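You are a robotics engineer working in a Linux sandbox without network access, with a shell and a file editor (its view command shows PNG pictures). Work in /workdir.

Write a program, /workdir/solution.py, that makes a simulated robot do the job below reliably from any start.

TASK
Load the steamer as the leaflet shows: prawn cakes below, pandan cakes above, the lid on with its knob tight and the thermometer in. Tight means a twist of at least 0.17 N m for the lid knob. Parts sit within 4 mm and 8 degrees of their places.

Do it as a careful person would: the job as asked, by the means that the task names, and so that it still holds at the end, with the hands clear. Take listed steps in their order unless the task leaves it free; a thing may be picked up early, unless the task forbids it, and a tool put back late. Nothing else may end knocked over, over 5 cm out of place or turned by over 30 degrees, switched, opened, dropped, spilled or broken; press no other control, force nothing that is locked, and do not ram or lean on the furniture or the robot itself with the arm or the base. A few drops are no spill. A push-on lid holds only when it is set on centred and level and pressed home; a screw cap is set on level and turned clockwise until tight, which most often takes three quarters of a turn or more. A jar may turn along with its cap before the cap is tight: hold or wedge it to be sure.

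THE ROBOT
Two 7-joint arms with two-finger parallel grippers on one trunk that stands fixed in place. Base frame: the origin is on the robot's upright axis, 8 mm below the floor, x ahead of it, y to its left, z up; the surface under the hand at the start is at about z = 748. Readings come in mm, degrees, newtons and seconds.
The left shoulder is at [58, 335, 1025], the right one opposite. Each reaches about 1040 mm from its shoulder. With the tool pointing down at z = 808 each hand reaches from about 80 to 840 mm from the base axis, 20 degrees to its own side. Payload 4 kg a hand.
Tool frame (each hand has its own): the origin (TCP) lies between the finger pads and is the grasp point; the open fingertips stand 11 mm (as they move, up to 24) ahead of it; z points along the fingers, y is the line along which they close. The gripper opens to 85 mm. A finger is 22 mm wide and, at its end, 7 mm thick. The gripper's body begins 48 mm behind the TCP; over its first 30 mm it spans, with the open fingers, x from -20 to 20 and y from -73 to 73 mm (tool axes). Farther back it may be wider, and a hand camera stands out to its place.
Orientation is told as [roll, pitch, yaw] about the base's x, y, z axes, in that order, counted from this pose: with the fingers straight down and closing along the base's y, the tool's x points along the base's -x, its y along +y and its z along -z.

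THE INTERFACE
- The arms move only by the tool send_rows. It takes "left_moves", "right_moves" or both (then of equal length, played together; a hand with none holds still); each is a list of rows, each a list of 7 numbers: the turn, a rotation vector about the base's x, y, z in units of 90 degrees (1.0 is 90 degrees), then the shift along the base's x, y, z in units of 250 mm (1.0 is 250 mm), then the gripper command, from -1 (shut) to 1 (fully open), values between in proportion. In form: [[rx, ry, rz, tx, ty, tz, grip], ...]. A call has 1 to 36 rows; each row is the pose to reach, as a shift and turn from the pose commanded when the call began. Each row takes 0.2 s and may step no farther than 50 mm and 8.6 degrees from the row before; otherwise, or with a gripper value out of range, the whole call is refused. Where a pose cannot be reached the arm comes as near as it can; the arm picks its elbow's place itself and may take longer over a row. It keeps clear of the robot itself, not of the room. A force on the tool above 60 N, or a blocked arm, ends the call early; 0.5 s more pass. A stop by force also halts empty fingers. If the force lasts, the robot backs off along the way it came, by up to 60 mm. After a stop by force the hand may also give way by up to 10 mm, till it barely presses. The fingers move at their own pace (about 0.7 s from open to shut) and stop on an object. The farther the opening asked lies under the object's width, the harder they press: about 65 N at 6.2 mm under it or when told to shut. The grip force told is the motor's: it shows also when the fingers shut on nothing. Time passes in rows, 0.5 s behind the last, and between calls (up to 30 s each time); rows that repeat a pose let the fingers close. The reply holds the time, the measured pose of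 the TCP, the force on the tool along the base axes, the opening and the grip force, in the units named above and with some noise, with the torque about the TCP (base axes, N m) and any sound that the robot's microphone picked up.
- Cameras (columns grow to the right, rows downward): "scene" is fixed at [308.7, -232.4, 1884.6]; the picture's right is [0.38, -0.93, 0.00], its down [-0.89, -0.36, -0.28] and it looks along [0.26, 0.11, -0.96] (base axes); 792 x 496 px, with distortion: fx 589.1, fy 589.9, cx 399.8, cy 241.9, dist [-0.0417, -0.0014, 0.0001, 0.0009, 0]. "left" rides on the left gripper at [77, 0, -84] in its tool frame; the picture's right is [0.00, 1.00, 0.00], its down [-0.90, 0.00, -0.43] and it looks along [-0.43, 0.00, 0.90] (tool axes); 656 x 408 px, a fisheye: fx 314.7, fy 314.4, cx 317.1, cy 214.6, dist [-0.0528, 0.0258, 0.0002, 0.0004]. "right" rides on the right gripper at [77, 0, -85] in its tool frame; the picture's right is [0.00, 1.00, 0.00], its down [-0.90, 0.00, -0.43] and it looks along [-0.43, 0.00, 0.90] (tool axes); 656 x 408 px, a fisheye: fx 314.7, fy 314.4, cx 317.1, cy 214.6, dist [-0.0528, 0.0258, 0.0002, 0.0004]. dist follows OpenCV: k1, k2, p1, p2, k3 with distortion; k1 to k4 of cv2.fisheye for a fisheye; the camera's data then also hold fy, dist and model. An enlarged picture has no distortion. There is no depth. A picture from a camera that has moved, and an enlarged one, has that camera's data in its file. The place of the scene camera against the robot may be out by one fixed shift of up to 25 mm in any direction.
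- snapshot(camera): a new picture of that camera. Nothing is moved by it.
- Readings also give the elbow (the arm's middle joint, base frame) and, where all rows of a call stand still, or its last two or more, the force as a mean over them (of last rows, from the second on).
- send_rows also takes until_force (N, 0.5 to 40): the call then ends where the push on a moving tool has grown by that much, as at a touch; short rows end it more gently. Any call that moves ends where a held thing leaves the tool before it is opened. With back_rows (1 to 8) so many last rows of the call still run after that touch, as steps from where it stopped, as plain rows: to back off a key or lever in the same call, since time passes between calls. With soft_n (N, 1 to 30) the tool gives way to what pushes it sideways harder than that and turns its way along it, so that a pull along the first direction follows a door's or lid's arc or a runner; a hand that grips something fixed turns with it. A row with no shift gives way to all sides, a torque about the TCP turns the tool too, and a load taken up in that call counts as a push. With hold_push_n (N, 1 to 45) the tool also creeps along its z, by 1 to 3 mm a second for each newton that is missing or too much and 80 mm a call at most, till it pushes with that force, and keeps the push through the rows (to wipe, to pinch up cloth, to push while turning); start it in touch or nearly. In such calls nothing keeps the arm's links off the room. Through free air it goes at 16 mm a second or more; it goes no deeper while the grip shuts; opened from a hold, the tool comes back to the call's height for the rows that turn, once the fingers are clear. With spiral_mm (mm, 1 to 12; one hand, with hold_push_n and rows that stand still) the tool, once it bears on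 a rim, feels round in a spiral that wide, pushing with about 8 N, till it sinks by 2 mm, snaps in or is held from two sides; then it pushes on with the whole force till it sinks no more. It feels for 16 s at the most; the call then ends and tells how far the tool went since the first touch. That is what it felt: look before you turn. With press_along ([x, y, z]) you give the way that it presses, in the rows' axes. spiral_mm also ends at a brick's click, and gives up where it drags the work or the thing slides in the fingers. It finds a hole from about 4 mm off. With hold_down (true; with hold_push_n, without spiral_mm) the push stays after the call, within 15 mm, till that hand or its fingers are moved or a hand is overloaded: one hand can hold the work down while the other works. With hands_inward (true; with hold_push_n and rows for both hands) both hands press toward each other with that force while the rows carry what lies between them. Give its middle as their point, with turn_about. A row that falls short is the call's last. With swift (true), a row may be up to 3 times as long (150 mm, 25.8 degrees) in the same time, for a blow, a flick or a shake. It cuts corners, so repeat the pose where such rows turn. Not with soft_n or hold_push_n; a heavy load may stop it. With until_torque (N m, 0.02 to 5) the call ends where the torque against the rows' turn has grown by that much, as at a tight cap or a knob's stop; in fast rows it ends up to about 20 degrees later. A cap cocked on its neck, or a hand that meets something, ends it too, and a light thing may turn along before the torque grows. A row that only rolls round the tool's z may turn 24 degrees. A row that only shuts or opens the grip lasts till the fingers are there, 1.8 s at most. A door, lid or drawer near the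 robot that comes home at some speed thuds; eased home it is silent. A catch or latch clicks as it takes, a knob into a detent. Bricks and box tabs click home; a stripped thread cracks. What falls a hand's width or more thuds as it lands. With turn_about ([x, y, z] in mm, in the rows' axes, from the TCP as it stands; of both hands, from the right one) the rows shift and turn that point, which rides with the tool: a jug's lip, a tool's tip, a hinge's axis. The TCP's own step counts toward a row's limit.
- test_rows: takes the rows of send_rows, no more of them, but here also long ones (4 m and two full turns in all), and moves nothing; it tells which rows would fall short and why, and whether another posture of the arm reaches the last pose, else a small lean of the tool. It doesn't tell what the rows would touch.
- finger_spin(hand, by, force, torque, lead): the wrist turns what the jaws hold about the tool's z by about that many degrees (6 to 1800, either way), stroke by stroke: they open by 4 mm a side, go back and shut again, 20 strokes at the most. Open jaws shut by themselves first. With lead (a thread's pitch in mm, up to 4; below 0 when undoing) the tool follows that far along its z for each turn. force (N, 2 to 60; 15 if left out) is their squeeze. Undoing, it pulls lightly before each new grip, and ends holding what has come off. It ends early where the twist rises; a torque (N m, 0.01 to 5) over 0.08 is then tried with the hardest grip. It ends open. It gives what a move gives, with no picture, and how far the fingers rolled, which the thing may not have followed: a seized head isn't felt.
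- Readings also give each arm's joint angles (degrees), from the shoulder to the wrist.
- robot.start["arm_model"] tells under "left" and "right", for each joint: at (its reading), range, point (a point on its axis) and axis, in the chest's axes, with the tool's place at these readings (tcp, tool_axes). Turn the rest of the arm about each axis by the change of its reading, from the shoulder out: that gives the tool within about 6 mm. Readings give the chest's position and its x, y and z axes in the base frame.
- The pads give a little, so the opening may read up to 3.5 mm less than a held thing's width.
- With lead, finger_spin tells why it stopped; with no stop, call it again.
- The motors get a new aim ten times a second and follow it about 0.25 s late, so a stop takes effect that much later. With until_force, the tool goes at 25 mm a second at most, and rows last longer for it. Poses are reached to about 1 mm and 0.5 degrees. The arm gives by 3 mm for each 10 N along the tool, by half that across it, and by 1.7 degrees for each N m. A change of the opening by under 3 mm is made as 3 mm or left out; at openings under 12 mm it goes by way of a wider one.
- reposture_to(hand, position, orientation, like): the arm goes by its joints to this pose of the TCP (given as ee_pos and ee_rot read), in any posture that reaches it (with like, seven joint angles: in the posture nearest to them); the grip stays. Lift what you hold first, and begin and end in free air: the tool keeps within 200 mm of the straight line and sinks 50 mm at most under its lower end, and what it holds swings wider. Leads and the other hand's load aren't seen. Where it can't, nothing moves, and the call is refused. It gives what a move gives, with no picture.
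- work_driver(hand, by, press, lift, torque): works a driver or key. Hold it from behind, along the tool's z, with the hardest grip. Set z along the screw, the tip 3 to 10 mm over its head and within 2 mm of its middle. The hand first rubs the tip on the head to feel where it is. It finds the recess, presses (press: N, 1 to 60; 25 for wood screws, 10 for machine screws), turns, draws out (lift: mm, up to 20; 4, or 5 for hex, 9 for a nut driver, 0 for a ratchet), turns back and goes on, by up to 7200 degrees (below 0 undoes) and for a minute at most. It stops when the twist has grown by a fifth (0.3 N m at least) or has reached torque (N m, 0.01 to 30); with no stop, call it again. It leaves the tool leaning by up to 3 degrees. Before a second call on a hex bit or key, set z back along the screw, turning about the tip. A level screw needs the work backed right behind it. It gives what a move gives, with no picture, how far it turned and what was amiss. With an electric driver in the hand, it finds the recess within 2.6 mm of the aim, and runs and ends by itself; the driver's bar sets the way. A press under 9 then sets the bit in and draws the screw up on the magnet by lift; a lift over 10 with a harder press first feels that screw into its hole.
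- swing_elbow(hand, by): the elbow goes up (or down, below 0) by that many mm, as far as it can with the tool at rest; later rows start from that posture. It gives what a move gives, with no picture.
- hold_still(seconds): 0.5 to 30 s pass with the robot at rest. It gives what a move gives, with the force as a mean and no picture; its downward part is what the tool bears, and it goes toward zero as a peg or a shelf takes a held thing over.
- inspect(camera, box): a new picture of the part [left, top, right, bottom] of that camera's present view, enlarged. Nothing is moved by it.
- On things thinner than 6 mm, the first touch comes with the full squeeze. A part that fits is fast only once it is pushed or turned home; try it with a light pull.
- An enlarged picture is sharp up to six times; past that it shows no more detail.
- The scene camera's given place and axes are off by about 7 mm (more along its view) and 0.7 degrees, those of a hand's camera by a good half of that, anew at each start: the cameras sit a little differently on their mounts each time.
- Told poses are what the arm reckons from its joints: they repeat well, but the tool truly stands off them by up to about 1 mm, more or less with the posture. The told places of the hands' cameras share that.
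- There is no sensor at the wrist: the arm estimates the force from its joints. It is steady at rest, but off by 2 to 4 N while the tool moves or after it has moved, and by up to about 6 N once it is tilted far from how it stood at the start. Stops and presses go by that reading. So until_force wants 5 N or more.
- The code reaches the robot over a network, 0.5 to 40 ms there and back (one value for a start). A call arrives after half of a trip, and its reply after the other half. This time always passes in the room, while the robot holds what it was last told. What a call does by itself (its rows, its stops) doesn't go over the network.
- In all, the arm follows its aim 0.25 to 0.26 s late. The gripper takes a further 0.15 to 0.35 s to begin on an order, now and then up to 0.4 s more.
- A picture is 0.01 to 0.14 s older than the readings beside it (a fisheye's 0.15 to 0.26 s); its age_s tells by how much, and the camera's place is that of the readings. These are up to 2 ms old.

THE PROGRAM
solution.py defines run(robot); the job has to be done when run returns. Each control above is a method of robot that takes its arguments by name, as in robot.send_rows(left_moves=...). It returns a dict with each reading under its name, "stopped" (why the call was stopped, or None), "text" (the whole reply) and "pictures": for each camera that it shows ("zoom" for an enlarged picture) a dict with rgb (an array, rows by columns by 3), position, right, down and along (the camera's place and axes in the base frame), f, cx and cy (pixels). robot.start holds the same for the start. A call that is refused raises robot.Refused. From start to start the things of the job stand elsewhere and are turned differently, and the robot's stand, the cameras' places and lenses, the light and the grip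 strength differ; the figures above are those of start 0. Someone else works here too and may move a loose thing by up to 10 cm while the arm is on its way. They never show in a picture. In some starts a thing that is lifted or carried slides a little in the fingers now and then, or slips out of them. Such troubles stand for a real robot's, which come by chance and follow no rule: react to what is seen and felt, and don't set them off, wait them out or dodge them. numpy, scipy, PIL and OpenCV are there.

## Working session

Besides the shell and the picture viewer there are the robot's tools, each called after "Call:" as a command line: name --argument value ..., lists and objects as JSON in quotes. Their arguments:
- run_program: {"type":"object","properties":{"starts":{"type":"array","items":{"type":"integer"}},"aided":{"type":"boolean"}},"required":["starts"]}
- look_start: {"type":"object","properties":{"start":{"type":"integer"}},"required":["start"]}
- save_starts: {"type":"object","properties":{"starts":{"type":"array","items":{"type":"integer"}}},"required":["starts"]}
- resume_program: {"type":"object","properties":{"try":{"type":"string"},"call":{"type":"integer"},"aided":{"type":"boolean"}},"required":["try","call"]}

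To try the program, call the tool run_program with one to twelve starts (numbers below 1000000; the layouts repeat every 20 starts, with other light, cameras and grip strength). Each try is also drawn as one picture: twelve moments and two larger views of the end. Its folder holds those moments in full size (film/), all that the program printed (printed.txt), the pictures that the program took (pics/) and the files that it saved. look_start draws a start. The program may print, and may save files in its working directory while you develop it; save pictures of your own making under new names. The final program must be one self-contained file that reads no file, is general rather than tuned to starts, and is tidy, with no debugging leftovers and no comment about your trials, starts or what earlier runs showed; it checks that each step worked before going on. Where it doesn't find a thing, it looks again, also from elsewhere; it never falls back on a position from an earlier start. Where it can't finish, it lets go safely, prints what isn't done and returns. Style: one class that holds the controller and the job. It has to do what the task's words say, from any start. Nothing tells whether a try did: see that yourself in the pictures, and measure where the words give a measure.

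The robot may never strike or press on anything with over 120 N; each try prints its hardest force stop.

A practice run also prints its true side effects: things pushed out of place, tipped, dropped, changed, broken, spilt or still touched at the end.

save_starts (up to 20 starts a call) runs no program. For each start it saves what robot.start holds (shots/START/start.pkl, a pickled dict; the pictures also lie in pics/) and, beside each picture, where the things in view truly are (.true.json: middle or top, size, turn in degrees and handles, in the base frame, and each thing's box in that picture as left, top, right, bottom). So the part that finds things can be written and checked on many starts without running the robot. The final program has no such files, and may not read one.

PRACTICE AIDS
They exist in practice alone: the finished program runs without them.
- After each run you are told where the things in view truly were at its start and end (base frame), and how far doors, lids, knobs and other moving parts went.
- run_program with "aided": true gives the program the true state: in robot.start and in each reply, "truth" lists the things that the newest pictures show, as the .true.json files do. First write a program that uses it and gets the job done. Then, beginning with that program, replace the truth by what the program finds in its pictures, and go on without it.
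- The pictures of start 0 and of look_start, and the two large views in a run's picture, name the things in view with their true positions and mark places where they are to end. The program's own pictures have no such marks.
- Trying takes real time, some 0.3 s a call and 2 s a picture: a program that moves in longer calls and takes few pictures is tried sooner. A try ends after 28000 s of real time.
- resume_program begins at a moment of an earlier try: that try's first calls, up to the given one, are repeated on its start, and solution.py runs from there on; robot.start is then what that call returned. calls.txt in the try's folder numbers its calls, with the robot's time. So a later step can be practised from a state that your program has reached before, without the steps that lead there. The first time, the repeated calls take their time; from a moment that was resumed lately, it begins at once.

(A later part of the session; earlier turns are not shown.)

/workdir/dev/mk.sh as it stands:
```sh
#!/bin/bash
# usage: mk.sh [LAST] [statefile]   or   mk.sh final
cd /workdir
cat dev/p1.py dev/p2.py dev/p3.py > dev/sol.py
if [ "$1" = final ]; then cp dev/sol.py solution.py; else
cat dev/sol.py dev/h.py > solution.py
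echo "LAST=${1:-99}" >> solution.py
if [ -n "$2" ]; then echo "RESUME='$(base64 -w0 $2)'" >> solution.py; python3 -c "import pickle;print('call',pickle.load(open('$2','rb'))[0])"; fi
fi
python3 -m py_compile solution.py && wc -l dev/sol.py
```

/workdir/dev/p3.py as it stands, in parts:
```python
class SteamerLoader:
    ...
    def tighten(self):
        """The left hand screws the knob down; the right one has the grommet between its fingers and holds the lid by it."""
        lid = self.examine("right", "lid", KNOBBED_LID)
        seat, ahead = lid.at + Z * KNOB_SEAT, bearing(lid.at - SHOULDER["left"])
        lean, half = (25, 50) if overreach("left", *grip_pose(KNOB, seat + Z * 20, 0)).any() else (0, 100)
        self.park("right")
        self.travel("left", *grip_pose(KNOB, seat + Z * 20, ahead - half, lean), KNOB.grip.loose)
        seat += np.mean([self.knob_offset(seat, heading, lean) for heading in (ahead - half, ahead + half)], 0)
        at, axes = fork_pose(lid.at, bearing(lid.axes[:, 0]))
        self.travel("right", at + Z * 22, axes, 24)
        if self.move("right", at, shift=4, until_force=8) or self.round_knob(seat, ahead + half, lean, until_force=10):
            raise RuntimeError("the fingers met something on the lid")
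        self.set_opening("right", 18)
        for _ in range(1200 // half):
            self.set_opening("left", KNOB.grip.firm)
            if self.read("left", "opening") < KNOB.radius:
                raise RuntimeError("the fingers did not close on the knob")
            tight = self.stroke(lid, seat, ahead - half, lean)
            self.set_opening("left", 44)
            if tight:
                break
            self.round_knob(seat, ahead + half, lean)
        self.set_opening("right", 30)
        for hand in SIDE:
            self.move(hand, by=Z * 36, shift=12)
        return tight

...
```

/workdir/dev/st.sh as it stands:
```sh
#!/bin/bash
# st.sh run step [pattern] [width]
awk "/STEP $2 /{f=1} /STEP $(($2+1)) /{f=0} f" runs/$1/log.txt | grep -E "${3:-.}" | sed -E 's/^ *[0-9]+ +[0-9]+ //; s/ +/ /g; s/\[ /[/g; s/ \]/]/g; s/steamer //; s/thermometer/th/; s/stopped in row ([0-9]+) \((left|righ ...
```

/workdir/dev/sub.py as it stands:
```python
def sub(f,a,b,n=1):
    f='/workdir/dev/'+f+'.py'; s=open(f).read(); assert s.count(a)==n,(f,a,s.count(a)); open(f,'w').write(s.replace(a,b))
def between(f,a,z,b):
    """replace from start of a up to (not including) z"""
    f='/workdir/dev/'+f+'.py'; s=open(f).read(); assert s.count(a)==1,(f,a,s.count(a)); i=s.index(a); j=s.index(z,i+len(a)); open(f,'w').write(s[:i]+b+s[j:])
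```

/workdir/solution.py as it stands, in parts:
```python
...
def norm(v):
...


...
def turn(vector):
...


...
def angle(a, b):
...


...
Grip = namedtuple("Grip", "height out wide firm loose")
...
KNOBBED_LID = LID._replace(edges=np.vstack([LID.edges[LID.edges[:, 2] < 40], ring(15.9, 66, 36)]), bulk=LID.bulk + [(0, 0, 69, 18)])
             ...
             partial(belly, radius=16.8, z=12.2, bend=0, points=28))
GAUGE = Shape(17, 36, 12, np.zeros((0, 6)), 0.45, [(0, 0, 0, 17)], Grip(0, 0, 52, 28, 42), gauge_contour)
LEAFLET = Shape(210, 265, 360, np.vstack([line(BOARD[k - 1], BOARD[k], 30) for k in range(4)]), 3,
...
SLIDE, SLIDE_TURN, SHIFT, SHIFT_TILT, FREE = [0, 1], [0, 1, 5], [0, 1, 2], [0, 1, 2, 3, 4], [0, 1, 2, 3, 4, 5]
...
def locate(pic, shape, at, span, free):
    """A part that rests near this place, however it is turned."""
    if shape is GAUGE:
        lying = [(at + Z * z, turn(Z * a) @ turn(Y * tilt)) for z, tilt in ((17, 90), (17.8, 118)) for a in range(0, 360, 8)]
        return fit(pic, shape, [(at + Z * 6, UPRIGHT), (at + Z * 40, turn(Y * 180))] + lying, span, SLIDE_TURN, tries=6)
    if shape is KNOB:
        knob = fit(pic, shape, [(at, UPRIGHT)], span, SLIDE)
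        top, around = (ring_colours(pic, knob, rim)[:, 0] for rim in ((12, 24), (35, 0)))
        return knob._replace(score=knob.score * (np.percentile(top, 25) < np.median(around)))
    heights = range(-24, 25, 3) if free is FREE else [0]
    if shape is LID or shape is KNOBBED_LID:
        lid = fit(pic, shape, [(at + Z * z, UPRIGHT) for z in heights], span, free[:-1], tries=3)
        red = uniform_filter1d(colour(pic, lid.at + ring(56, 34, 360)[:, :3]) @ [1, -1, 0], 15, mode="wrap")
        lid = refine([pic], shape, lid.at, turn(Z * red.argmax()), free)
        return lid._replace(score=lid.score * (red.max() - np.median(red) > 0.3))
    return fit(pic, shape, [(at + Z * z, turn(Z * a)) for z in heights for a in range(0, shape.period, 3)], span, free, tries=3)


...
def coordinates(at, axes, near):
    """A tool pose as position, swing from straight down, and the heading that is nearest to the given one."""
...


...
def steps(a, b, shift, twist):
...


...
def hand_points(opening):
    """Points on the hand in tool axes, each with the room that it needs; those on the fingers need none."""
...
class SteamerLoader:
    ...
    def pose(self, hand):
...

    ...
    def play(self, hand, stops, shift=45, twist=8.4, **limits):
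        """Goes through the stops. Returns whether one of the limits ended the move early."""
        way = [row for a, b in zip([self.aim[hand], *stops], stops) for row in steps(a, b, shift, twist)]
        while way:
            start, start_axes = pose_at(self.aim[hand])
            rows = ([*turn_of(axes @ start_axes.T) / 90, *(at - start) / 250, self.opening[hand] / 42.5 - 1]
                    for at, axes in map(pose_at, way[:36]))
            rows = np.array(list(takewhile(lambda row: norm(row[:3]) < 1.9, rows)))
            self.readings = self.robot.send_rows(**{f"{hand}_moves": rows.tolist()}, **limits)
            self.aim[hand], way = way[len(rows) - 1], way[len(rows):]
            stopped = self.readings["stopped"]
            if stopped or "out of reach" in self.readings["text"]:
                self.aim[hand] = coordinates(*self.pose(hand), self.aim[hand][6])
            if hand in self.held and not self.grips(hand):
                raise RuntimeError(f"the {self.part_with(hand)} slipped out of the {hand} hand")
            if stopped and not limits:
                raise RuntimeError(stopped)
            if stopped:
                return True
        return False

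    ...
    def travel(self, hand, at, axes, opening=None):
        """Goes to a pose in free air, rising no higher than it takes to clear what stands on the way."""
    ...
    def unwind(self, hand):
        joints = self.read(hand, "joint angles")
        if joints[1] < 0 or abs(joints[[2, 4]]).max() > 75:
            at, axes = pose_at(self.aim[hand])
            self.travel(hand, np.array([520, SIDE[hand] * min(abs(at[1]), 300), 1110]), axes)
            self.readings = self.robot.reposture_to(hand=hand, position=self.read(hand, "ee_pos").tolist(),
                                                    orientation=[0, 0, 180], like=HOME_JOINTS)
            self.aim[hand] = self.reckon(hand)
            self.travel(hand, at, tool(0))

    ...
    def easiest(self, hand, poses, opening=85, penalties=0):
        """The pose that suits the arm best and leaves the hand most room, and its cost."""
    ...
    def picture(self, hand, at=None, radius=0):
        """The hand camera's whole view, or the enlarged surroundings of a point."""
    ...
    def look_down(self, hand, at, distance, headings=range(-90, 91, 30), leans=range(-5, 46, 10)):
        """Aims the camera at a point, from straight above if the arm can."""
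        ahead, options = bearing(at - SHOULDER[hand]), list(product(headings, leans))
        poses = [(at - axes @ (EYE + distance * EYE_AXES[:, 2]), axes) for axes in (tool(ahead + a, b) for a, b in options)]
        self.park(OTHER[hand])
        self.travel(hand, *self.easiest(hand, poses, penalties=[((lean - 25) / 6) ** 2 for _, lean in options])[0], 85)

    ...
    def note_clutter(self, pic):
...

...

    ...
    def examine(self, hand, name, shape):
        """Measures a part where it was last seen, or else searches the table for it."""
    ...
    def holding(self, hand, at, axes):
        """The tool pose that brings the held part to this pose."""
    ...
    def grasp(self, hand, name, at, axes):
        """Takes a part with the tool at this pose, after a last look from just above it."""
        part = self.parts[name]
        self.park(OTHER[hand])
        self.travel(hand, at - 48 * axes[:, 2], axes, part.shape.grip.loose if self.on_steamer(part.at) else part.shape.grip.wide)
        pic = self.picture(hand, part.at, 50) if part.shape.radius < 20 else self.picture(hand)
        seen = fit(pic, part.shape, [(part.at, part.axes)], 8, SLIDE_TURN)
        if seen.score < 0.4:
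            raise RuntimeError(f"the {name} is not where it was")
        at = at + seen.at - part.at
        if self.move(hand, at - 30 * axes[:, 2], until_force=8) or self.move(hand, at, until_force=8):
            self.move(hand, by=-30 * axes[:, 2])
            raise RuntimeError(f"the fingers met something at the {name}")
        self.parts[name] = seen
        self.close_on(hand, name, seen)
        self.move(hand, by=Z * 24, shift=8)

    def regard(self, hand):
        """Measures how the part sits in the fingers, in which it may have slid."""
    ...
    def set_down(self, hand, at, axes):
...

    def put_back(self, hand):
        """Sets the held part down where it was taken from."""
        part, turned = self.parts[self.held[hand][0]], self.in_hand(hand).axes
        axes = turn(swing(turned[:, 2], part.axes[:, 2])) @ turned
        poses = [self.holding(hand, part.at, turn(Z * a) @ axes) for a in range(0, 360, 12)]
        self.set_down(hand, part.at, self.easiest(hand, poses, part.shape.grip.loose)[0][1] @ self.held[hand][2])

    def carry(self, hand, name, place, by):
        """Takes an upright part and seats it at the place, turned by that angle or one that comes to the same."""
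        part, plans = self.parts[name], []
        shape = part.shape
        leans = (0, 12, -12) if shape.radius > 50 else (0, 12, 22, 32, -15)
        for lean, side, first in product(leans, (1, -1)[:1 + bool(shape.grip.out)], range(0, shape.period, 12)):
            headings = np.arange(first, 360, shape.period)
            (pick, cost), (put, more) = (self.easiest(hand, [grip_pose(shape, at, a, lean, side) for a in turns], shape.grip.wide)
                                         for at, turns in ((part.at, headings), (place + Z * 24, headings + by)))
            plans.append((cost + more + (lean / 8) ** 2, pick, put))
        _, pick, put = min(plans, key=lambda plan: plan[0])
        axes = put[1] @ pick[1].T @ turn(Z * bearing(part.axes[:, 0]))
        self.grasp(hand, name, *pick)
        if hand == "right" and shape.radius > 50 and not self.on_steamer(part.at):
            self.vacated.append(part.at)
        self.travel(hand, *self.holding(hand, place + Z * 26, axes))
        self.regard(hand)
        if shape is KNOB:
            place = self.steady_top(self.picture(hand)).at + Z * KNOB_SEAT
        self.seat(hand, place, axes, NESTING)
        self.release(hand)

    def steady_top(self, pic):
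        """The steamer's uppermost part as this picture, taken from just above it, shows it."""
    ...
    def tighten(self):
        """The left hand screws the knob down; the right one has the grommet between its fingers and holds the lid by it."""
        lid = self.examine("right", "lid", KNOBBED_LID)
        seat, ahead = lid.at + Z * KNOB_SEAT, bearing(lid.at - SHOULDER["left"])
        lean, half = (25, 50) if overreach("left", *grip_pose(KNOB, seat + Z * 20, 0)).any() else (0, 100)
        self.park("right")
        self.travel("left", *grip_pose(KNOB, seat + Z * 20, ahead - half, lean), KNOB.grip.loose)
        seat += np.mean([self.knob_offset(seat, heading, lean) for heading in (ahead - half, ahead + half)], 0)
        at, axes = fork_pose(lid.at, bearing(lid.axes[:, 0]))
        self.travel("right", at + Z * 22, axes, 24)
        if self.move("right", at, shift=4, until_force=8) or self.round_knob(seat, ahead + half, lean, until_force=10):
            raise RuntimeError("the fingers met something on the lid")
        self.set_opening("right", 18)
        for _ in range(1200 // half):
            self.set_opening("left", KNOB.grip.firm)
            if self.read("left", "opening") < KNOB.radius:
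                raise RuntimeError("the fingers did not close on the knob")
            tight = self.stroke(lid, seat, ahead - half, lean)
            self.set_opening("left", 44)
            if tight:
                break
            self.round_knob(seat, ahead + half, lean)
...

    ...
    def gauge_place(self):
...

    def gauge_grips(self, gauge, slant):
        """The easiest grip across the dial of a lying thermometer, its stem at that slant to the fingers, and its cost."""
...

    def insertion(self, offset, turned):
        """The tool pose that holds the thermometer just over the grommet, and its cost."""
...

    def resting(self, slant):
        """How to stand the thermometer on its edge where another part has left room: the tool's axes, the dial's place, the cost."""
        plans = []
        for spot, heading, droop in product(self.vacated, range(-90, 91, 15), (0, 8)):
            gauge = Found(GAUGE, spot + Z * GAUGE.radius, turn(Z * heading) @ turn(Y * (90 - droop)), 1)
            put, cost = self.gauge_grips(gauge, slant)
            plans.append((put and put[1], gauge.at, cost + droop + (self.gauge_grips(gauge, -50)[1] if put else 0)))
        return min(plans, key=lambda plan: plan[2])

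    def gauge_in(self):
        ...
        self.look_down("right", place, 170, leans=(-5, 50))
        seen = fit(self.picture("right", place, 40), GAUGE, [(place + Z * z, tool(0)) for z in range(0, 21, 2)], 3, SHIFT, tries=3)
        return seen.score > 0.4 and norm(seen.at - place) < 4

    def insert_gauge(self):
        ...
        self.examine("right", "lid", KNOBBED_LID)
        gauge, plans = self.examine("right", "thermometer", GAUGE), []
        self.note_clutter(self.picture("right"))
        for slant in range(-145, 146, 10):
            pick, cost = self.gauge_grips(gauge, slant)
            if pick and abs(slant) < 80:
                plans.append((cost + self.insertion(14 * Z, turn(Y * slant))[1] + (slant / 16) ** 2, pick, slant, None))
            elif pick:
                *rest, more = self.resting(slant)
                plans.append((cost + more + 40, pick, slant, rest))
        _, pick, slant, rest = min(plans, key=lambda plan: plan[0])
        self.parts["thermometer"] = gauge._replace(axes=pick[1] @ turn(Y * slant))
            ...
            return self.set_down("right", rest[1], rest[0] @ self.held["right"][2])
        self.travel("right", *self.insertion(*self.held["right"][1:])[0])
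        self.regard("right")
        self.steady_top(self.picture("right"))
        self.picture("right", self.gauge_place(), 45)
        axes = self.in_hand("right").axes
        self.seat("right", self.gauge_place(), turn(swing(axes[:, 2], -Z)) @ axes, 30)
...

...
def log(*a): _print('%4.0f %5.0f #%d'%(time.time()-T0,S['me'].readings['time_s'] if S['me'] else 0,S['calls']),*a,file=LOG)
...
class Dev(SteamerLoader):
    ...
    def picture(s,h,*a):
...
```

View /workdir/pics/a.png

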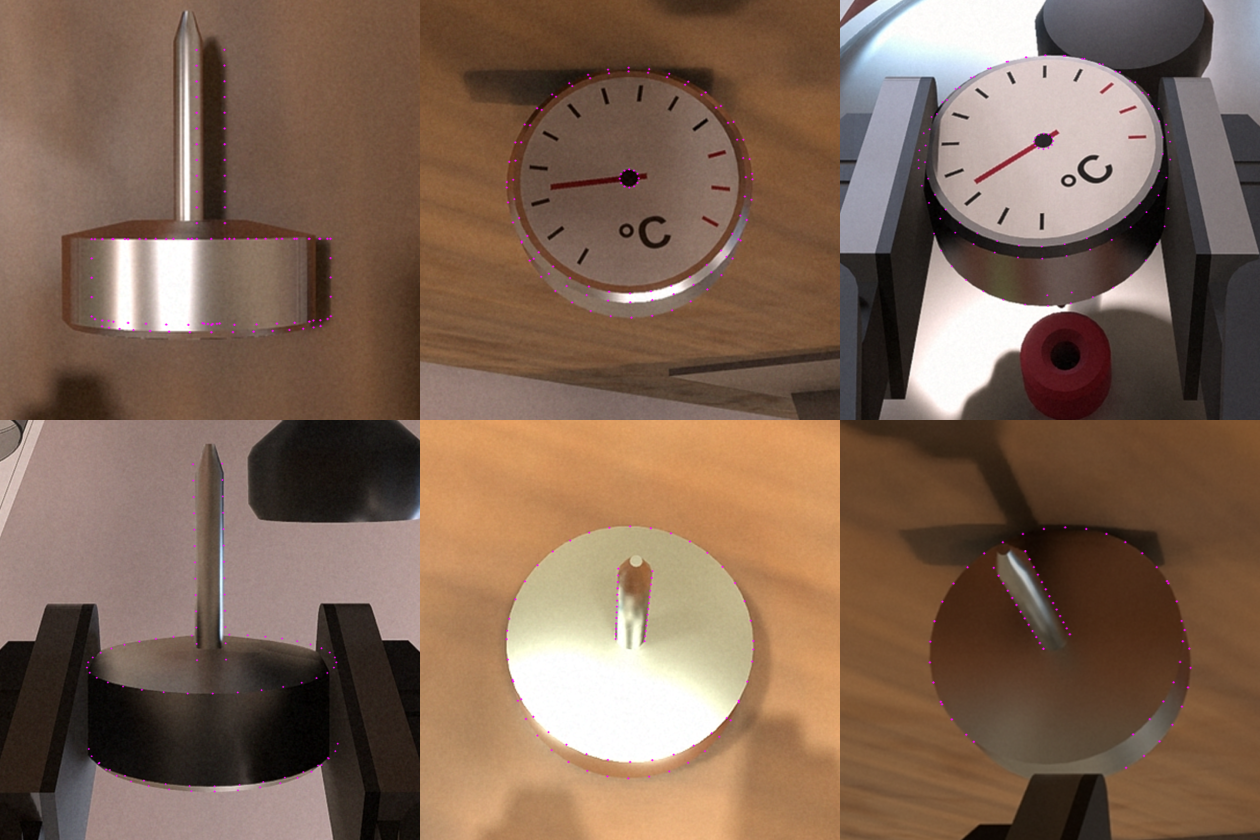

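```bash
cd /workdir; grep -B3 -m1 "not to be seen" runs/023_start1/log.txt | cut -c12-170; grep -B1 -A12 -m1 "is not where" runs/023_start5/log.txt | grep -E "fit|locate" | cut -c12-150 | head -3; echo; dev/st.sh 023_start14 9 "stroke|turn_by|knob_off|r move" 260 | sed -E 's/round_knob/rk/; s/\[[^]]*\] h/h/; s/ o .*j \[[^]]*\]//' | cut -c1-130 | grep -v PIC; echo; dev/st.sh 023_start5 10 "move|locate" 150
```

```text
#297 r travel<look_down [ 549.4 -123.5 1058.3] h86 l25 e [ 0.4 -1.1  0.8] 0.1 F [1.4 1.4 1.8] M0.20 o 85.3 0.0 j [-24  38 -64  76  14  70  54]  
#298 PIC 75 right look_closely
#298     locate look_closely steamer lid [551.4 -88.2 880.3] yaw -65.0 tilt 0.6 score 0.00 ERR [0.1 0.8 1.3] yaw 26.0 ttilt 0
#298 PRINT Setback: the lid is not to be seen on the steamer
#99     fit grasp steamer lid [ 521.8 -353.5  736.1] yaw -86.5 tilt 0.0 score 0.12 ERR [22.8 49.5 -0.9] yaw -0.5 ttilt 0
#106     locate look_closely steamer tier [577.3  44.9 842.7] yaw 57.7 tilt 0.3 score 0.89 ERR [-0.6  0.8 -0.3] yaw -0.3 ttilt 0

#137 l rk<knob_offset h-124 l0 e [-0 0.4 0.5] 0.4 F [-0.5 -0.4 0.6] M-0.09 GIVE [0.1 0.5] 0.1 S0
#138 fit knob_offset lid knob [573.7 104 919.8] yaw 0.0 tilt 0.0 score 0.82 ERR [-0.3 -1 0.8] yaw 0.0 ttilt 0
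#140 l rk<knob_offset h76 l0 e [0.1 0.1 0.4] 0.2 F [0.3 -0.2 -0.6] M-0.04 GIVE [0.1 0.5] 0.4 S0
#141 fit knob_offset lid knob [574.7 106.2 919.8] yaw 0.0 tilt 0.0 score 0.93 ERR [0.7 1.2 0.8] yaw 0.0 ttilt 0
#143 r move<tighten h-82 l55 e [0.1 0.7 -0.5] 0.2 F [3.1 -0.6 -1.4] M0.25 
#145 r move<set_opening h-82 l55 e [0.2 0.5 -0.2] 0.2 F [3.3 -0.6 -1.4] M0.27 
#148 l rk<stroke h-124 l0 e [0 -0.5 4.4] 0.4 F [-0.3 -0.5 5.4] M0.06 GIVE [0.2 0.5] 2.9 S0
#154 l rk<stroke h-124 l0 e [0.1 -0.2 1.6] 0.4 F [-1.3 0.7 1.9] M0.11 GIVE [-0.1 0.4] 2.3 S200
#160 l rk<stroke h-124 l0 e [0.5 0.3 1] 0.2 F [-0.9 0.3 2.4] M0.09 GIVE [-0 0.4] 2.1 S400
#166 l rk<stroke h-124 l0 e [0.2 -0 0.9] 0.2 F [-0.7 0.6 0.3] M0.17 GIVE [-0.2 0.5] 1.9 S600
#172 l rk<stroke h-124 l0 e [0.3 -0.2 1.1] 0.3 F [-0.5 0.2 2.9] M-0.06 GIVE [-0.1 0.4] 1.8 S800
#178 l rk<stroke h-124 l0 e [-0.4 -0 0.9] 0.3 F [0.8 -0.7 3.6] M0.01 GIVE [-0.1 0.4] 0.9 S1000
#184 l rk<stroke h-119 l0 e [0.1 -0.2 0.7] 0.5 F [-1.2 -0.6 4.1] M-0.10 GIVE [-0.1 0.5] 3.2 S1200
#189 r move<stroke h-79 l55 e [-0 0.1 0.4] 0.4 F [1.7 -1.1 -0.6] M0.16 
#190 l rk<turn_by h72 l0 e [-0.2 0 0.7] 0.1 F [0.2 0 1.6] M-0.05 GIVE [-0.1 0.4] 1.7 S1395
#191 l rk<turn_by h68 l0 e [-0.2 -0.3 0.7] 0.2 F [-0.2 0.2 0.5] M0.06 GIVE [-0 0.4] 1.8 S1399
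#192 l rk<turn_by h64 l0 e [-0.2 0 0.7] 0.4 F [-0.1 1.2 0.5] M0.18 GIVE [-0.1 0.4] 1.5 S1403
#193 l rk<turn_by h61 l0 e [-0.1 0.3 0.6] 0.3 F [0 -0.6 0.4] M-0.05 GIVE [-0.1 0.5] 1.7 S1407
#194 l rk<turn_by h57 l0 e [0.1 0.3 0.2] 0.2 F [-0.6 1.3 0.4] M-0.01 GIVE [-0.2 0.1] 2.1 S1410
#195 l rk<turn_by h53 l0 e [0.2 0.9 0.1] 0.4 F [1.3 0.5 0.3] M0.10 GIVE [-0.9 0.9] 0.2 S1414
#196 l rk<turn_by h50 l0 e [0.6 0.1 0.3] 0.5 F [2.1 1.5 0.8] M0.15 GIVE [-0.6 -0.2] 0.0 S1418
#197 l rk<turn_by h47 l0 e [0.2 0.3 0.5] 0.7 F [1.6 0.9 1.2] M0.21 GIVE [-0.8 0.6] -0.4 S1421
#198 l rk<turn_by h44 l0 e [0.7 -0.1 0.2] 0.5 F [1.3 0.3 0.5] M0.16 GIVE [-0.7 0.2] -0.4 S1424
#199 l rk<turn_by h41 l0 e [0.2 0.3 0.3] 0.4 F [2.6 -0.2 2.2] M0.29 GIVE [-1.3 0.8] -1.5 S1427
#200 l rk<turn_by h38 l0 e [0.9 0.3 0.3] 0.5 F [2.2 -0.4 2.1] M0.18 GIVE [-1.2 0.6] -1.4 S1431
#201 l rk<turn_by h35 l0 e [1 0.1 0.5] 0.7 F [2.5 -1.3 0.7] M0.50 GIVE [-1.4 0.6] -1.8 S1433
#202 l rk<turn_by h33 l0 e [1 0.2 0.6] 0.8 F [4 -0.5 0.5] M0.23 GIVE [-1.5 0.7] -2.1 S1436
#203 l rk<turn_by h30 l0 e [1.2 0.3 0.4] 0.7 F [4.3 -0.2 0.4] M0.22 GIVE [-1.6 0.8] -2.4 S1438
#204 l rk<turn_by h28 l0 e [1.8 0.4 0.7] 1.1 F [6.6 0 0.9] M0.28 GIVE [-2.9 1.2] -3.5 S1441
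#205 r move<set_opening h-79 l55 e [-4.4 1.2 0.5] 1.0 F [3 0.4 -2.2] M0.25 
#206 l rk<turn_by h28 l0 e [-0.6 0.1 -0.2] 0.5 F [0.5 -0.1 1] M0.06 GIVE [-4.6 1.1] 3.0 S1443
#207 r move<set_opening h-79 l55 e [-4.6 1.1 0.4] 1.0 F [3.1 0.4 -2.2] M0.25 
#208 l rk<turn_by h28 l0 e [-0.3 -0.3 0.2] 0.5 F [0.5 0.2 0.1] M0.03 GIVE [-4.6 1.1] 3.0 S1443
#209 r move<set_opening h-79 l55 e [-4.6 1.1 0.4] 1.0 F [3.1 0.4 -2.2] M0.26 
#210 l rk<turn_by h28 l0 e [-0.3 -0.5 0.2] 0.5 F [0.3 -0.1 0.4] M0.03 GIVE [-4.6 1.1] 3.1 S1443
#212 r move<set_opening h-79 l55 e [-4.6 1.1 0.5] 1.0 F [3.1 0.4 -2.1] M0.25 
#214 r move<tighten h-79 l55 e [0.5 0 0.1] 0.1 F [3.1 -0.5 -3] M0.06 

#236 locate look_closely lid [576.9 46 881.4] yaw -91.3 tilt 0.4 score 0.87 ERR [-1.1 1.2 0.4] yaw 0.7 ttilt 0
#238 r move<straighten_lid [574.4 44.1 952.6] h30 l12 e [0 -0.5 -0.5] 0.1 F [1.3 1.6 -0.2] M0.16 o 47.9 0.0 j [56 43 39 68 -29 65 12] 
#239 r move<set_opening [574.8 44.4 953.7] h30 l12 e [0.4 -0.2 0.6] 0.2 F [1.5 2.1 -0.1] M0.13 o 34.6 63.0 j [56 43 39 68 -29 65 12] 
#240 r move<straighten_lid [574 44.3 953.6] h30 l12 e [-0.4 -0.3 -2.5] 0.3 F [0.7 2.5 -2.8] M0.08 o 34.6 63.0 j [56 43 39 68 -28 66 12] 
#241 r move<straighten_lid [574.1 42.8 955.9] h35 l12 e [0.2 -0.7 -0.8] 0.1 F [-0.1 2.7 -6.4] M0.09 o 34.6 62.5 j [54 43 37 68 -28 65 17] 
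#242 r move<straighten_lid [574.9 42.8 953.8] h35 l12 e [1 -0.7 0.1] 0.3 F [-1.1 2.5 -3.7] M0.14 o 34.6 63.0 j [55 43 38 68 -29 66 17] 
#243 r move<set_opening [574.9 42.7 953.9] h35 l12 e [1 -0.8 0.2] 0.2 F [0.8 3.5 -1.9] M0.17 o 48.3 0.1 j [54 43 38 68 -29 66 18] 
#244 r move<release [574.3 43.1 990.2] h35 l12 e [0.4 -0.4 0.5] 0.2 F [2.7 3.5 -0.1] M0.18 o 48.3 0.2 j [54 42 38 64 -28 71 16] 
#246 locate look_closely lid [576.9 44.4 880.7] yaw -85.7 tilt 0.4 score 0.89 ERR [-0.1 0.6 -0.3] yaw 0.3 ttilt 0
```

```bash
cd /workdir/dev && cat > ed.py <<'E'
from sub import *
sub('p2','for z, tilt in ((17, 90), (17.8, 118))','for z, tilt in ((16.2, 90), (17.3, 118))')
between('p3','    def put_back','    def carry','''    def put_back(self, hand):
        """Sets the held part down where it was taken from."""
        part = self.parts[self.held[hand][0]]
        poses = [self.holding(hand, part.at, turn(Z * a) @ part.axes) for a in range(0, 360, 12)]
        self.set_down(hand, part.at, self.easiest(hand, poses, part.shape.grip.loose)[0][1] @ self.held[hand][2])

''')
sub('p3','''        self.travel(hand, *self.easiest(hand, poses, penalties=[((lean - 25) / 6) ** 2 for _, lean in options])[0], 85)''',
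'''        pose, _ = self.easiest(hand, poses, penalties=[((lean - 25) / 6) ** 2 for _, lean in options])
        self.travel(hand, *pose, None if hand in self.held else 85)''')
sub('p3','''                self.aim[hand] = coordinates(*self.pose(hand), self.aim[hand][6])
            if hand in self.held''','''                self.aim[hand] = coordinates(*self.pose(hand), self.aim[hand][6])
                way = way and steps(self.aim[hand], way[0], shift, twist) + way[1:]
            if hand in self.held''')
sub('p3','abs(joints[[2, 4]]).max() > 75','abs(joints[[2, 4]]).max() > 55')
sub('p3','''        if seen.score < 0.4:
            raise RuntimeError(f"the {name} is not where it was")
''','''        if seen.score < 0.35:
            raise RuntimeError(f"the {name} is not where it was")
        if part.shape is GAUGE:
            seen = part
''')
between('p3','    def gauge_grips','    def insertion','''    def gauge_grip(self, gauge, slant):
        """The easiest grip across the dial of a lying thermometer, its stem at that slant to the fingers, and its cost."""
        poses, body = [], hand_points(GAUGE.grip.loose)
        for roll in range(0, 360, 6):
            axes = gauge.axes @ turn(Z * roll) @ turn(Y * -slant)
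            at, up = gauge.at - 14 * axes[:, 2], Z - axes[2, 1] * axes[:, 1]
            if angle(axes[:, 2], -Z) < 51 and abs(axes[2, 1]) < 0.45:
                lowest = (at + body[body[:, 3] == 0, :3] @ axes.T)[:, 2].min()
                poses.append((at + up / up[2] * max(0, self.table + 3 - lowest), axes))
        penalties = [(angle(axes[:, 2], -Z) / 12) ** 2 + (axes[2, 1] / 0.07) ** 2 for _, axes in poses]
        return self.easiest("right", poses, GAUGE.grip.wide, penalties) if poses else (None, np.inf)

''')
sub('p1','Grip(0, 0, 52, 28, 42)','Grip(0, 0, 46, 28, 42)')
sub('p3','''            put, cost = self.gauge_grips(gauge, slant)
            plans.append((put and put[1], gauge.at, cost + droop + (self.gauge_grips(gauge, -50)[1] if put else 0)))''',
'''            put, cost = self.gauge_grip(gauge, slant)
            plans.append((put and put[1], gauge.at, cost + droop + (self.gauge_grip(gauge, -75)[1] if put else 0)))''')
sub('p3','product(self.vacated, range(-90, 91, 15), (0, 8))','product(self.vacated, range(0, 360, 20), (0, 8))')
between('p3','''        self.examine("right", "lid", KNOBBED_LID)
        gauge, plans''','''        _, pick, slant, rest''','''        gauge, plans = self.examine("right", "thermometer", GAUGE), []
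        self.note_clutter(self.picture("right"))
        for slant in range(-145, 146, 10):
            pick, cost = self.gauge_grip(gauge, slant)
            if pick and -90 < slant < -60:
                plans.append((cost + self.insertion(14 * Z, turn(Y * slant))[1] + ((slant + 75) / 8) ** 2, pick, slant, None))
            elif pick:
                *rest, more = self.resting(slant)
                plans.append((cost + more + 40, pick, slant, rest))
''')
sub('p3','''        self.travel("right", *self.insertion(*self.held["right"][1:])[0])
        self.regard("right")
        self.steady_top(self.picture("right"))
        self.picture("right", self.gauge_place(), 45)
''','''        self.examine("right", "lid", KNOBBED_LID)
        self.travel("right", *self.insertion(*self.held["right"][1:])[0])
        self.regard("right")
''')
sub('p3','''range(0, 21, 2)], 3, SHIFT, tries=3)
        return seen.score > 0.4 and norm(seen.at - place) < 4''','''range(0, 21, 2)], 3, SHIFT, tries=3)
        return seen.score > 0.4 and norm(seen.at - place) < 5''')
E
python3 ed.py; cat > x2.py <<'E'

Dev.fill=lambda s,f: True
_play=Dev.play; LASTT={}
def play(s,h,stops,*a,**k):
    try: return _play(s,h,stops,*a,**k)
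    finally:
        if S.get('step') in (9,10):
            s.robot.snapshot(camera='scene'); T=S['truth']
            if sum(t['name']=='steamer tier' for t in T)<2: s.robot.snapshot(camera='right'); T=T+S['truth']
            T={(t['name'],round(t['centre'][2]/9)):t for t in T}.values()
            log('TRUTH',' | '.join('%d %d %d %d'%(*t['centre'],t['yaw']) for t in sorted(T,key=lambda t:t['centre'][2]) if t['name'] in('steamer pot','steamer tier','steamer lid','lid knob')),'S%.0f'%s.screwed,h[0],s.opening[h],sys._getframe(2).f_code.co_name)
Dev.play=play
E
cd ..; grep -E "gauge_in th" runs/023_start1/log.txt | cut -c12-150; dev/mk.sh && cat dev/x2.py >> solution.py
```

```text
#296     fit gauge_in thermometer [ 550.1 -144.6  917. ] yaw 0.0 tilt 0.0 score 0.75 ERR [ 0.1  0.4 -3. ] yaw 0.0 ttilt 0
#304     fit gauge_in thermometer [ 550.2 -145.7  920.6] yaw 0.0 tilt 0.0 score 0.70 ERR [ 0.2 -0.7  0.6] yaw 0.0 ttilt 0
1210 dev/sol.py
```

Call:
run_program --starts '[0,5,9,13,14,12]' --aided true

```text
start 0: the program crashed; ended at 985 s after 672 calls; force stops 1, the hardest at 60 N; side effects: none; picture: runs/024_start0/film.png
truly, at the start (base frame, mm): steamer pot middle [639.0, -21.0, 786.0], turned -94.0 degrees; steamer tier middle [719.0, 184.0, 771.0], turned -94.0 degrees; prawn rice cake middle [496.0, 289.0, 761.0], turned -134.0 degrees; prawn rice cake middle [708.0, 337.0, 761.0], turned -176.0 degrees; prawn rice cake middle [522.0, 420.0, 761.0], turned -156.0 degrees; prawn rice cake middle [577.0, 265.0, 761.0], turned -107.0 degrees; prawn rice cake middle [611.0, 401.0, 761.0], turned 155.0 degrees; steamer tier middle [696.0, -263.0, 771.0], turned -105.0 degrees; pandan rice cake middle [461.0, 48.0, 761.0],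 turned 47.0 degrees; pandan rice cake middle [538.0, 166.0, 761.0], turned -63.0 degrees; pandan rice cake middle [459.0, 141.0, 761.0], turned 2.0 degrees; pandan rice cake middle [453.0, -232.0, 761.0], turned -107.0 degrees; pandan rice cake middle [536.0, -274.0, 761.0], turned 101.0 degrees; steamer lid middle [522.0, -504.0, 774.0], turned 101.0 degrees; thermometer middle [791.0, -480.0, 769.0], turned -79.0 degrees; lid knob middle [748.0, -431.0, 760.0], turned 15.0 degrees
truly, at the end (base frame, mm): steamer pot middle [640.0, -21.0, 786.0], turned -95.0 degrees; steamer tier middle [639.0, -21.0, 839.0], turned -96.0 degrees; prawn rice cake middle [496.0, 289.0, 761.0], turned -134.0 degrees; prawn rice cake middle [708.0, 337.0, 761.0], turned -176.0 degrees; prawn rice cake middle [522.0, 420.0, 761.0], turned -156.0 degrees; prawn rice cake middle [577.0, 265.0, 761.0], turned -107.0 degrees; prawn rice cake middle [611.0, 401.0, 761.0], turned 155.0 degrees; steamer tier middle [639.0, -21.0, 877.0], turned -97.0 degrees; pandan rice cake middle [461.0, 48.0, 761.0], turned 47.0 degrees; pandan rice cake middle [538.0, 166.0, 761.0], turned -63.0 degrees; pandan rice cake middle [459.0, 141.0, 761.0], turned 2.0 degrees; pandan rice cake middle [453.0, -232.0, 761.0], turned -107.0 degrees; pandan rice cake middle [536.0, -274.0, 761.0], turned 101.0 degrees; steamer lid middle [640.0, -20.0, 918.0], turned -93.0 degrees; thermometer middle [643.0, -344.0, 764.0], turned 86.0 degrees; lid knob middle [640.0, -20.0, 944.0], turned 30.0 degrees
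Setback: the fingers did not close on the upper tier
Setback: the thermometer does not go into its place
Setback: the thermometer does not go into its place
Setback: the thermometer does not go into its place
Setback: the thermometer does not go into its place
Setback: the thermometer does not go into its place
Traceback (most recent call last):
  File "solution.py", line 1278, in run
    try: me.run()
         ~~~~~~^^
  File "solution.py", line 1205, in run
    self.park(hand)
    ~~~~~~~~~^^^^^^
  File "solution.py", line 634, in park
    self.unwind(hand)
    ~~~~~~~~~~~^^^^^^
  File "solution.py", line 641, in unwind
    self.readings = self.robot.reposture_to(hand=hand, position=self.read(hand, "ee_pos").tolist(),
                    ~~~~~~~~~~~~~~~~~~~~~~~^^^^^^^^^^^^^^^^^^^^^^^^^^^^^^^^^^^^^^^^^^^^^^^^^^^^^^^^
  File "solution.py", line 1238, in f
    def f(**kw): S['calls']+=1; return getattr(s.r,k)(**kw)
                                       ~~~~~~~~~~~~~~^^^^^^
Refused: it found no way there; nothing moved

start 5: the program ran to its end; ended at 454 s after 321 calls; force stops 0; side effects: none; picture: runs/024_start5/film.png
truly, at the start (base frame, mm): steamer pot middle [575.0, 46.0, 775.0], turned -88.0 degrees; steamer tier middle [714.0, 267.0, 760.0], turned -86.0 degrees; prawn rice cake middle [410.0, 471.0, 750.0], turned -32.0 degrees; prawn rice cake middle [514.0, 414.0, 750.0], turned -75.0 degrees; prawn rice cake middle [616.0, 522.0, 750.0], turned 107.0 degrees; prawn rice cake middle [551.0, 326.0, 750.0], turned -121.0 degrees; prawn rice cake middle [588.0, 427.0, 750.0], turned -98.0 degrees; steamer tier middle [697.0, -199.0, 760.0], turned -83.0 degrees; pandan rice cake middle [543.0, 209.0, 750.0], turned 38.0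 degrees; pandan rice cake middle [525.0, 512.0, 750.0], turned -62.0 degrees; pandan rice cake middle [448.0, 314.0, 750.0], turned 26.0 degrees; pandan rice cake middle [395.0, -107.0, 750.0], turned -111.0 degrees; pandan rice cake middle [517.0, -121.0, 750.0], turned -130.0 degrees; steamer lid middle [520.0, -346.0, 763.0], turned -86.0 degrees; thermometer middle [475.0, -214.0, 753.0], turned -115.0 degrees; lid knob middle [894.0, -292.0, 748.0], turned 56.0 degrees
truly, at the end (base frame, mm): steamer pot middle [575.0, 46.0, 775.0], turned -88.0 degrees; steamer tier middle [577.0, 46.0, 828.0], turned -86.0 degrees; prawn rice cake middle [410.0, 471.0, 750.0], turned -32.0 degrees; prawn rice cake middle [514.0, 414.0, 750.0], turned -75.0 degrees; prawn rice cake middle [616.0, 522.0, 750.0], turned 107.0 degrees; prawn rice cake middle [551.0, 326.0, 750.0], turned -121.0 degrees; prawn rice cake middle [588.0, 427.0, 750.0], turned -98.0 degrees; steamer tier middle [575.0, 47.0, 866.0], turned -86.0 degrees; pandan rice cake middle [543.0, 209.0, 750.0], turned 38.0 degrees; pandan rice cake middle [525.0, 512.0, 750.0], turned -62.0 degrees; pandan rice cake middle [448.0, 314.0, 750.0], turned 26.0 degrees; pandan rice cake middle [395.0, -107.0, 750.0], turned -111.0 degrees; pandan rice cake middle [517.0, -121.0, 750.0], turned -130.0 degrees; steamer lid middle [576.0, 47.0, 907.0], turned -88.0 degrees; thermometer middle [579.0, -9.0, 907.0], turned 63.0 degrees; lid knob middle [576.0, 47.0, 932.0], turned 79.0 degrees
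The steamer is loaded.

start 9: the program ran to its end; ended at 606 s after 447 calls; force stops 1, the hardest at 60 N; side effects: none; picture: runs/024_start9/film.png
truly, at the start (base frame, mm): steamer pot middle [606.0, -67.0, 777.0], turned -85.0 degrees; steamer tier middle [644.0, 190.0, 762.0], turned -85.0 degrees; prawn rice cake middle [456.0, 391.0, 752.0], turned -133.0 degrees; prawn rice cake middle [433.0, 246.0, 752.0], turned -37.0 degrees; prawn rice cake middle [384.0, 350.0, 752.0], turned -178.0 degrees; prawn rice cake middle [628.0, 433.0, 752.0], turned 94.0 degrees; prawn rice cake middle [536.0, 321.0, 752.0], turned 90.0 degrees; steamer tier middle [692.0, -309.0, 762.0], turned -86.0 degrees; pandan rice cake middle [447.0, 170.0, 752.0], turned -75.0 degrees; pandan rice cake middle [442.0, 93.0, 752.0], turned 105.0 degrees; pandan rice cake middle [645.0, 353.0, 752.0], turned 107.0 degrees; pandan rice cake middle [451.0, -305.0, 752.0], turned 89.0 degrees; pandan rice cake middle [547.0, -276.0, 752.0], turned -176.0 degrees; steamer lid middle [520.0, -466.0, 765.0], turned -84.0 degrees; thermometer middle [862.0, -385.0, 755.0], turned -23.0 degrees; lid knob middle [779.0, -549.0, 751.0], turned 17.0 degrees
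truly, at the end (base frame, mm): steamer pot middle [605.0, -67.0, 777.0], turned -85.0 degrees; steamer tier middle [604.0, -66.0, 830.0], turned -82.0 degrees; prawn rice cake middle [456.0, 391.0, 752.0], turned -133.0 degrees; prawn rice cake middle [433.0, 246.0, 752.0], turned -37.0 degrees; prawn rice cake middle [384.0, 350.0, 752.0], turned -178.0 degrees; prawn rice cake middle [628.0, 433.0, 752.0], turned 94.0 degrees; prawn rice cake middle [536.0, 321.0, 752.0], turned 90.0 degrees; steamer tier middle [603.0, -65.0, 868.0], turned -78.0 degrees; pandan rice cake middle [447.0, 170.0, 752.0], turned -75.0 degrees; pandan rice cake middle [442.0, 93.0, 752.0], turned 105.0 degrees; pandan rice cake middle [645.0, 353.0, 752.0], turned 107.0 degrees; pandan rice cake middle [451.0, -305.0, 752.0], turned 89.0 degrees; pandan rice cake middle [547.0, -276.0, 752.0], turned -176.0 degrees; steamer lid middle [602.0, -64.0, 909.0], turned -85.0 degrees; thermometer middle [607.0, -119.0, 909.0], turned 75.0 degrees; lid knob middle [602.0, -64.0, 935.0], turned 67.0 degrees
Setback: the knob is not where it was
The steamer is loaded.

start 13: the program ran to its end; ended at 463 s after 339 calls; force stops 0; side effects: none; picture: runs/024_start13/film.png
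truly, at the start (base frame, mm): steamer pot middle [540.0, 28.0, 782.0], turned -94.0 degrees; steamer tier middle [573.0, 263.0, 767.0], turned -84.0 degrees; prawn rice cake middle [596.0, 505.0, 757.0], turned 6.0 degrees; prawn rice cake middle [596.0, 415.0, 757.0], turned 60.0 degrees; prawn rice cake middle [449.0, 498.0, 757.0], turned -19.0 degrees; prawn rice cake middle [355.0, 463.0, 757.0], turned -120.0 degrees; prawn rice cake middle [462.0, 420.0, 757.0], turned -157.0 degrees; steamer tier middle [616.0, -196.0, 767.0], turned -86.0 degrees; pandan rice cake middle [359.0, 263.0, 757.0], turned -74.0 degrees; pandan rice cake middle [355.0, 183.0, 757.0], turned 87.0 degrees; pandan rice cake middle [373.0, 361.0, 757.0], turned -77.0 degrees; pandan rice cake middle [449.0, -135.0, 757.0], turned -92.0 degrees; pandan rice cake middle [469.0, -212.0, 757.0], turned -106.0 degrees; steamer lid middle [492.0, -401.0, 770.0], turned -77.0 degrees; thermometer middle [834.0, -376.0, 755.0], turned -62.0 degrees; lid knob middle [675.0, -326.0, 756.0], turned -27.0 degrees
truly, at the end (base frame, mm): steamer pot middle [540.0, 28.0, 782.0], turned -94.0 degrees; steamer tier middle [539.0, 27.0, 835.0], turned -94.0 degrees; prawn rice cake middle [596.0, 505.0, 757.0], turned 6.0 degrees; prawn rice cake middle [596.0, 415.0, 757.0], turned 60.0 degrees; prawn rice cake middle [449.0, 498.0, 757.0], turned -19.0 degrees; prawn rice cake middle [355.0, 463.0, 757.0], turned -120.0 degrees; prawn rice cake middle [462.0, 420.0, 757.0], turned -157.0 degrees; steamer tier middle [541.0, 28.0, 873.0], turned -22.0 degrees; pandan rice cake middle [359.0, 263.0, 757.0], turned -74.0 degrees; pandan rice cake middle [355.0, 183.0, 757.0], turned 87.0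 degrees; pandan rice cake middle [373.0, 361.0, 757.0], turned -77.0 degrees; pandan rice cake middle [449.0, -135.0, 757.0], turned -92.0 degrees; pandan rice cake middle [469.0, -212.0, 757.0], turned -106.0 degrees; steamer lid middle [540.0, 27.0, 914.0], turned -93.0 degrees; thermometer middle [537.0, -29.0, 914.0], turned 63.0 degrees; lid knob middle [540.0, 27.0, 940.0], turned -14.0 degrees
The steamer is loaded.

start 14: the program ran to its end; ended at 546 s after 377 calls; force stops 1, the hardest at 60 N; side effects: press stand was pushed out of place; picture: runs/024_start14/film.png
truly, at the start (base frame, mm): steamer pot middle [575.0, 102.0, 769.0], turned -84.0 degrees; steamer tier middle [619.0, 325.0, 754.0], turned 92.0 degrees; prawn rice cake middle [368.0, 564.0, 744.0], turned 77.0 degrees; prawn rice cake middle [373.0, 384.0, 744.0], turned -93.0 degrees; prawn rice cake middle [587.0, 483.0, 744.0], turned 110.0 degrees; prawn rice cake middle [455.0, 404.0, 744.0], turned -68.0 degrees; prawn rice cake middle [474.0, 524.0, 744.0], turned -81.0 degrees; steamer tier middle [645.0, -107.0, 754.0], turned -85.0 degrees; pandan rice cake middle [448.0, 257.0, 744.0], turned -81.0 degrees; pandan rice cake middle [358.0, 175.0, 744.0], turned 127.0 degrees; pandan rice cake middle [471.0, 332.0, 744.0], turned -85.0 degrees; pandan rice cake middle [453.0, -81.0, 744.0], turned -87.0 degrees; pandan rice cake middle [421.0, -175.0, 744.0], turned -4.0 degrees; steamer lid middle [506.0, -341.0, 757.0], turned 12.0 degrees; thermometer middle [503.0, -186.0, 741.0], turned 153.0 degrees; lid knob middle [801.0, -309.0, 743.0], turned 111.0 degrees
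truly, at the end (base frame, mm): steamer pot middle [575.0, 102.0, 769.0], turned -84.0 degrees; steamer tier middle [573.0, 102.0, 822.0], turned 61.0 degrees; prawn rice cake middle [368.0, 564.0, 744.0], turned 77.0 degrees; prawn rice cake middle [373.0, 384.0, 744.0], turned -93.0 degrees; prawn rice cake middle [587.0, 483.0, 744.0], turned 110.0 degrees; prawn rice cake middle [455.0, 404.0, 744.0], turned -68.0 degrees; prawn rice cake middle [474.0, 524.0, 744.0], turned -81.0 degrees; steamer tier middle [574.0, 101.0, 860.0], turned -80.0 degrees; pandan rice cake middle [448.0, 257.0, 744.0], turned -81.0 degrees; pandan rice cake middle [358.0, 175.0, 744.0], turned 127.0 degrees; pandan rice cake middle [471.0, 332.0, 744.0], turned -85.0 degrees; pandan rice cake middle [453.0, -81.0, 744.0], turned -87.0 degrees; pandan rice cake middle [421.0, -175.0, 744.0], turned -4.0 degrees; steamer lid middle [574.0, 100.0, 901.0], turned -83.0 degrees; thermometer middle [581.0, 44.0, 901.0], turned 140.0 degrees; lid knob middle [574.0, 100.0, 927.0], turned 147.0 degrees
Setback: the thermometer is not where it was
Setback: stopped in row 17 (right hand): the force on the tool passed its limit at 60 N (the readings are from after the stop); the commanded pose is now the measured one
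The steamer is loaded.

start 12: the program ran to its end; ended at 639 s after 419 calls; force stops 0; side effects: none; picture: runs/024_start12/film.png
truly, at the start (base frame, mm): steamer pot middle [584.0, -51.0, 774.0], turned -93.0 degrees; steamer tier middle [703.0, 163.0, 759.0], turned -7.0 degrees; prawn rice cake middle [454.0, 101.0, 749.0], turned -65.0 degrees; prawn rice cake middle [442.0, 418.0, 749.0], turned 172.0 degrees; prawn rice cake middle [536.0, 400.0, 749.0], turned 146.0 degrees; prawn rice cake middle [715.0, 331.0, 749.0], turned -140.0 degrees; prawn rice cake middle [466.0, 312.0, 749.0], turned 158.0 degrees; steamer tier middle [689.0, -273.0, 759.0], turned -90.0 degrees; pandan rice cake middle [555.0, 276.0, 749.0], turned -9.0 degrees; pandan rice cake middle [390.0, -32.0, 749.0], turned -121.0 degrees; pandan rice cake middle [538.0, 188.0, 749.0], turned -84.0 degrees; pandan rice cake middle [476.0, -198.0, 749.0], turned 105.0 degrees; pandan rice cake middle [510.0, -282.0, 749.0], turned 53.0 degrees; steamer lid middle [488.0, -477.0, 762.0], turned -92.0 degrees; thermometer middle [799.0, -486.0, 752.0], turned -133.0 degrees; lid knob middle [634.0, -410.0, 748.0], turned -153.0 degrees
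truly, at the end (base frame, mm): steamer pot middle [584.0, -51.0, 774.0], turned -93.0 degrees; steamer tier middle [585.0, -51.0, 827.0], turned -20.0 degrees; prawn rice cake middle [454.0, 101.0, 749.0], turned -65.0 degrees; prawn rice cake middle [536.0, 400.0, 749.0], turned 146.0 degrees; prawn rice cake middle [715.0, 331.0, 749.0], turned -140.0 degrees; prawn rice cake middle [466.0, 312.0, 749.0], turned 158.0 degrees; steamer tier middle [584.0, -52.0, 865.0], turned -18.0 degrees; pandan rice cake middle [555.0, 276.0, 749.0], turned -9.0 degrees; pandan rice cake middle [390.0, -32.0, 749.0], turned -121.0 degrees; pandan rice cake middle [538.0, 188.0, 749.0], turned -84.0 degrees; pandan rice cake middle [476.0, -198.0, 749.0], turned 105.0 degrees; pandan rice cake middle [510.0, -282.0, 749.0], turned 53.0 degrees; steamer lid middle [585.0, -52.0, 906.0], turned -96.0 degrees; thermometer middle [472.0, -473.0, 752.0], turned -107.0 degrees; lid knob middle [585.0, -52.0, 932.0], turned -47.0 degrees; thermometer rest middle [653.0, -511.0, 753.0], turned -92.0 degrees
Setback: the lid is not to be seen on the steamer
Setback: the lid is not to be seen on the steamer
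Setback: the lid is not to be seen on the steamer
Setback: the lid is not to be seen on the steamer
Setback: the lid is not to be seen on the steamer
Not done: the thermometer
```

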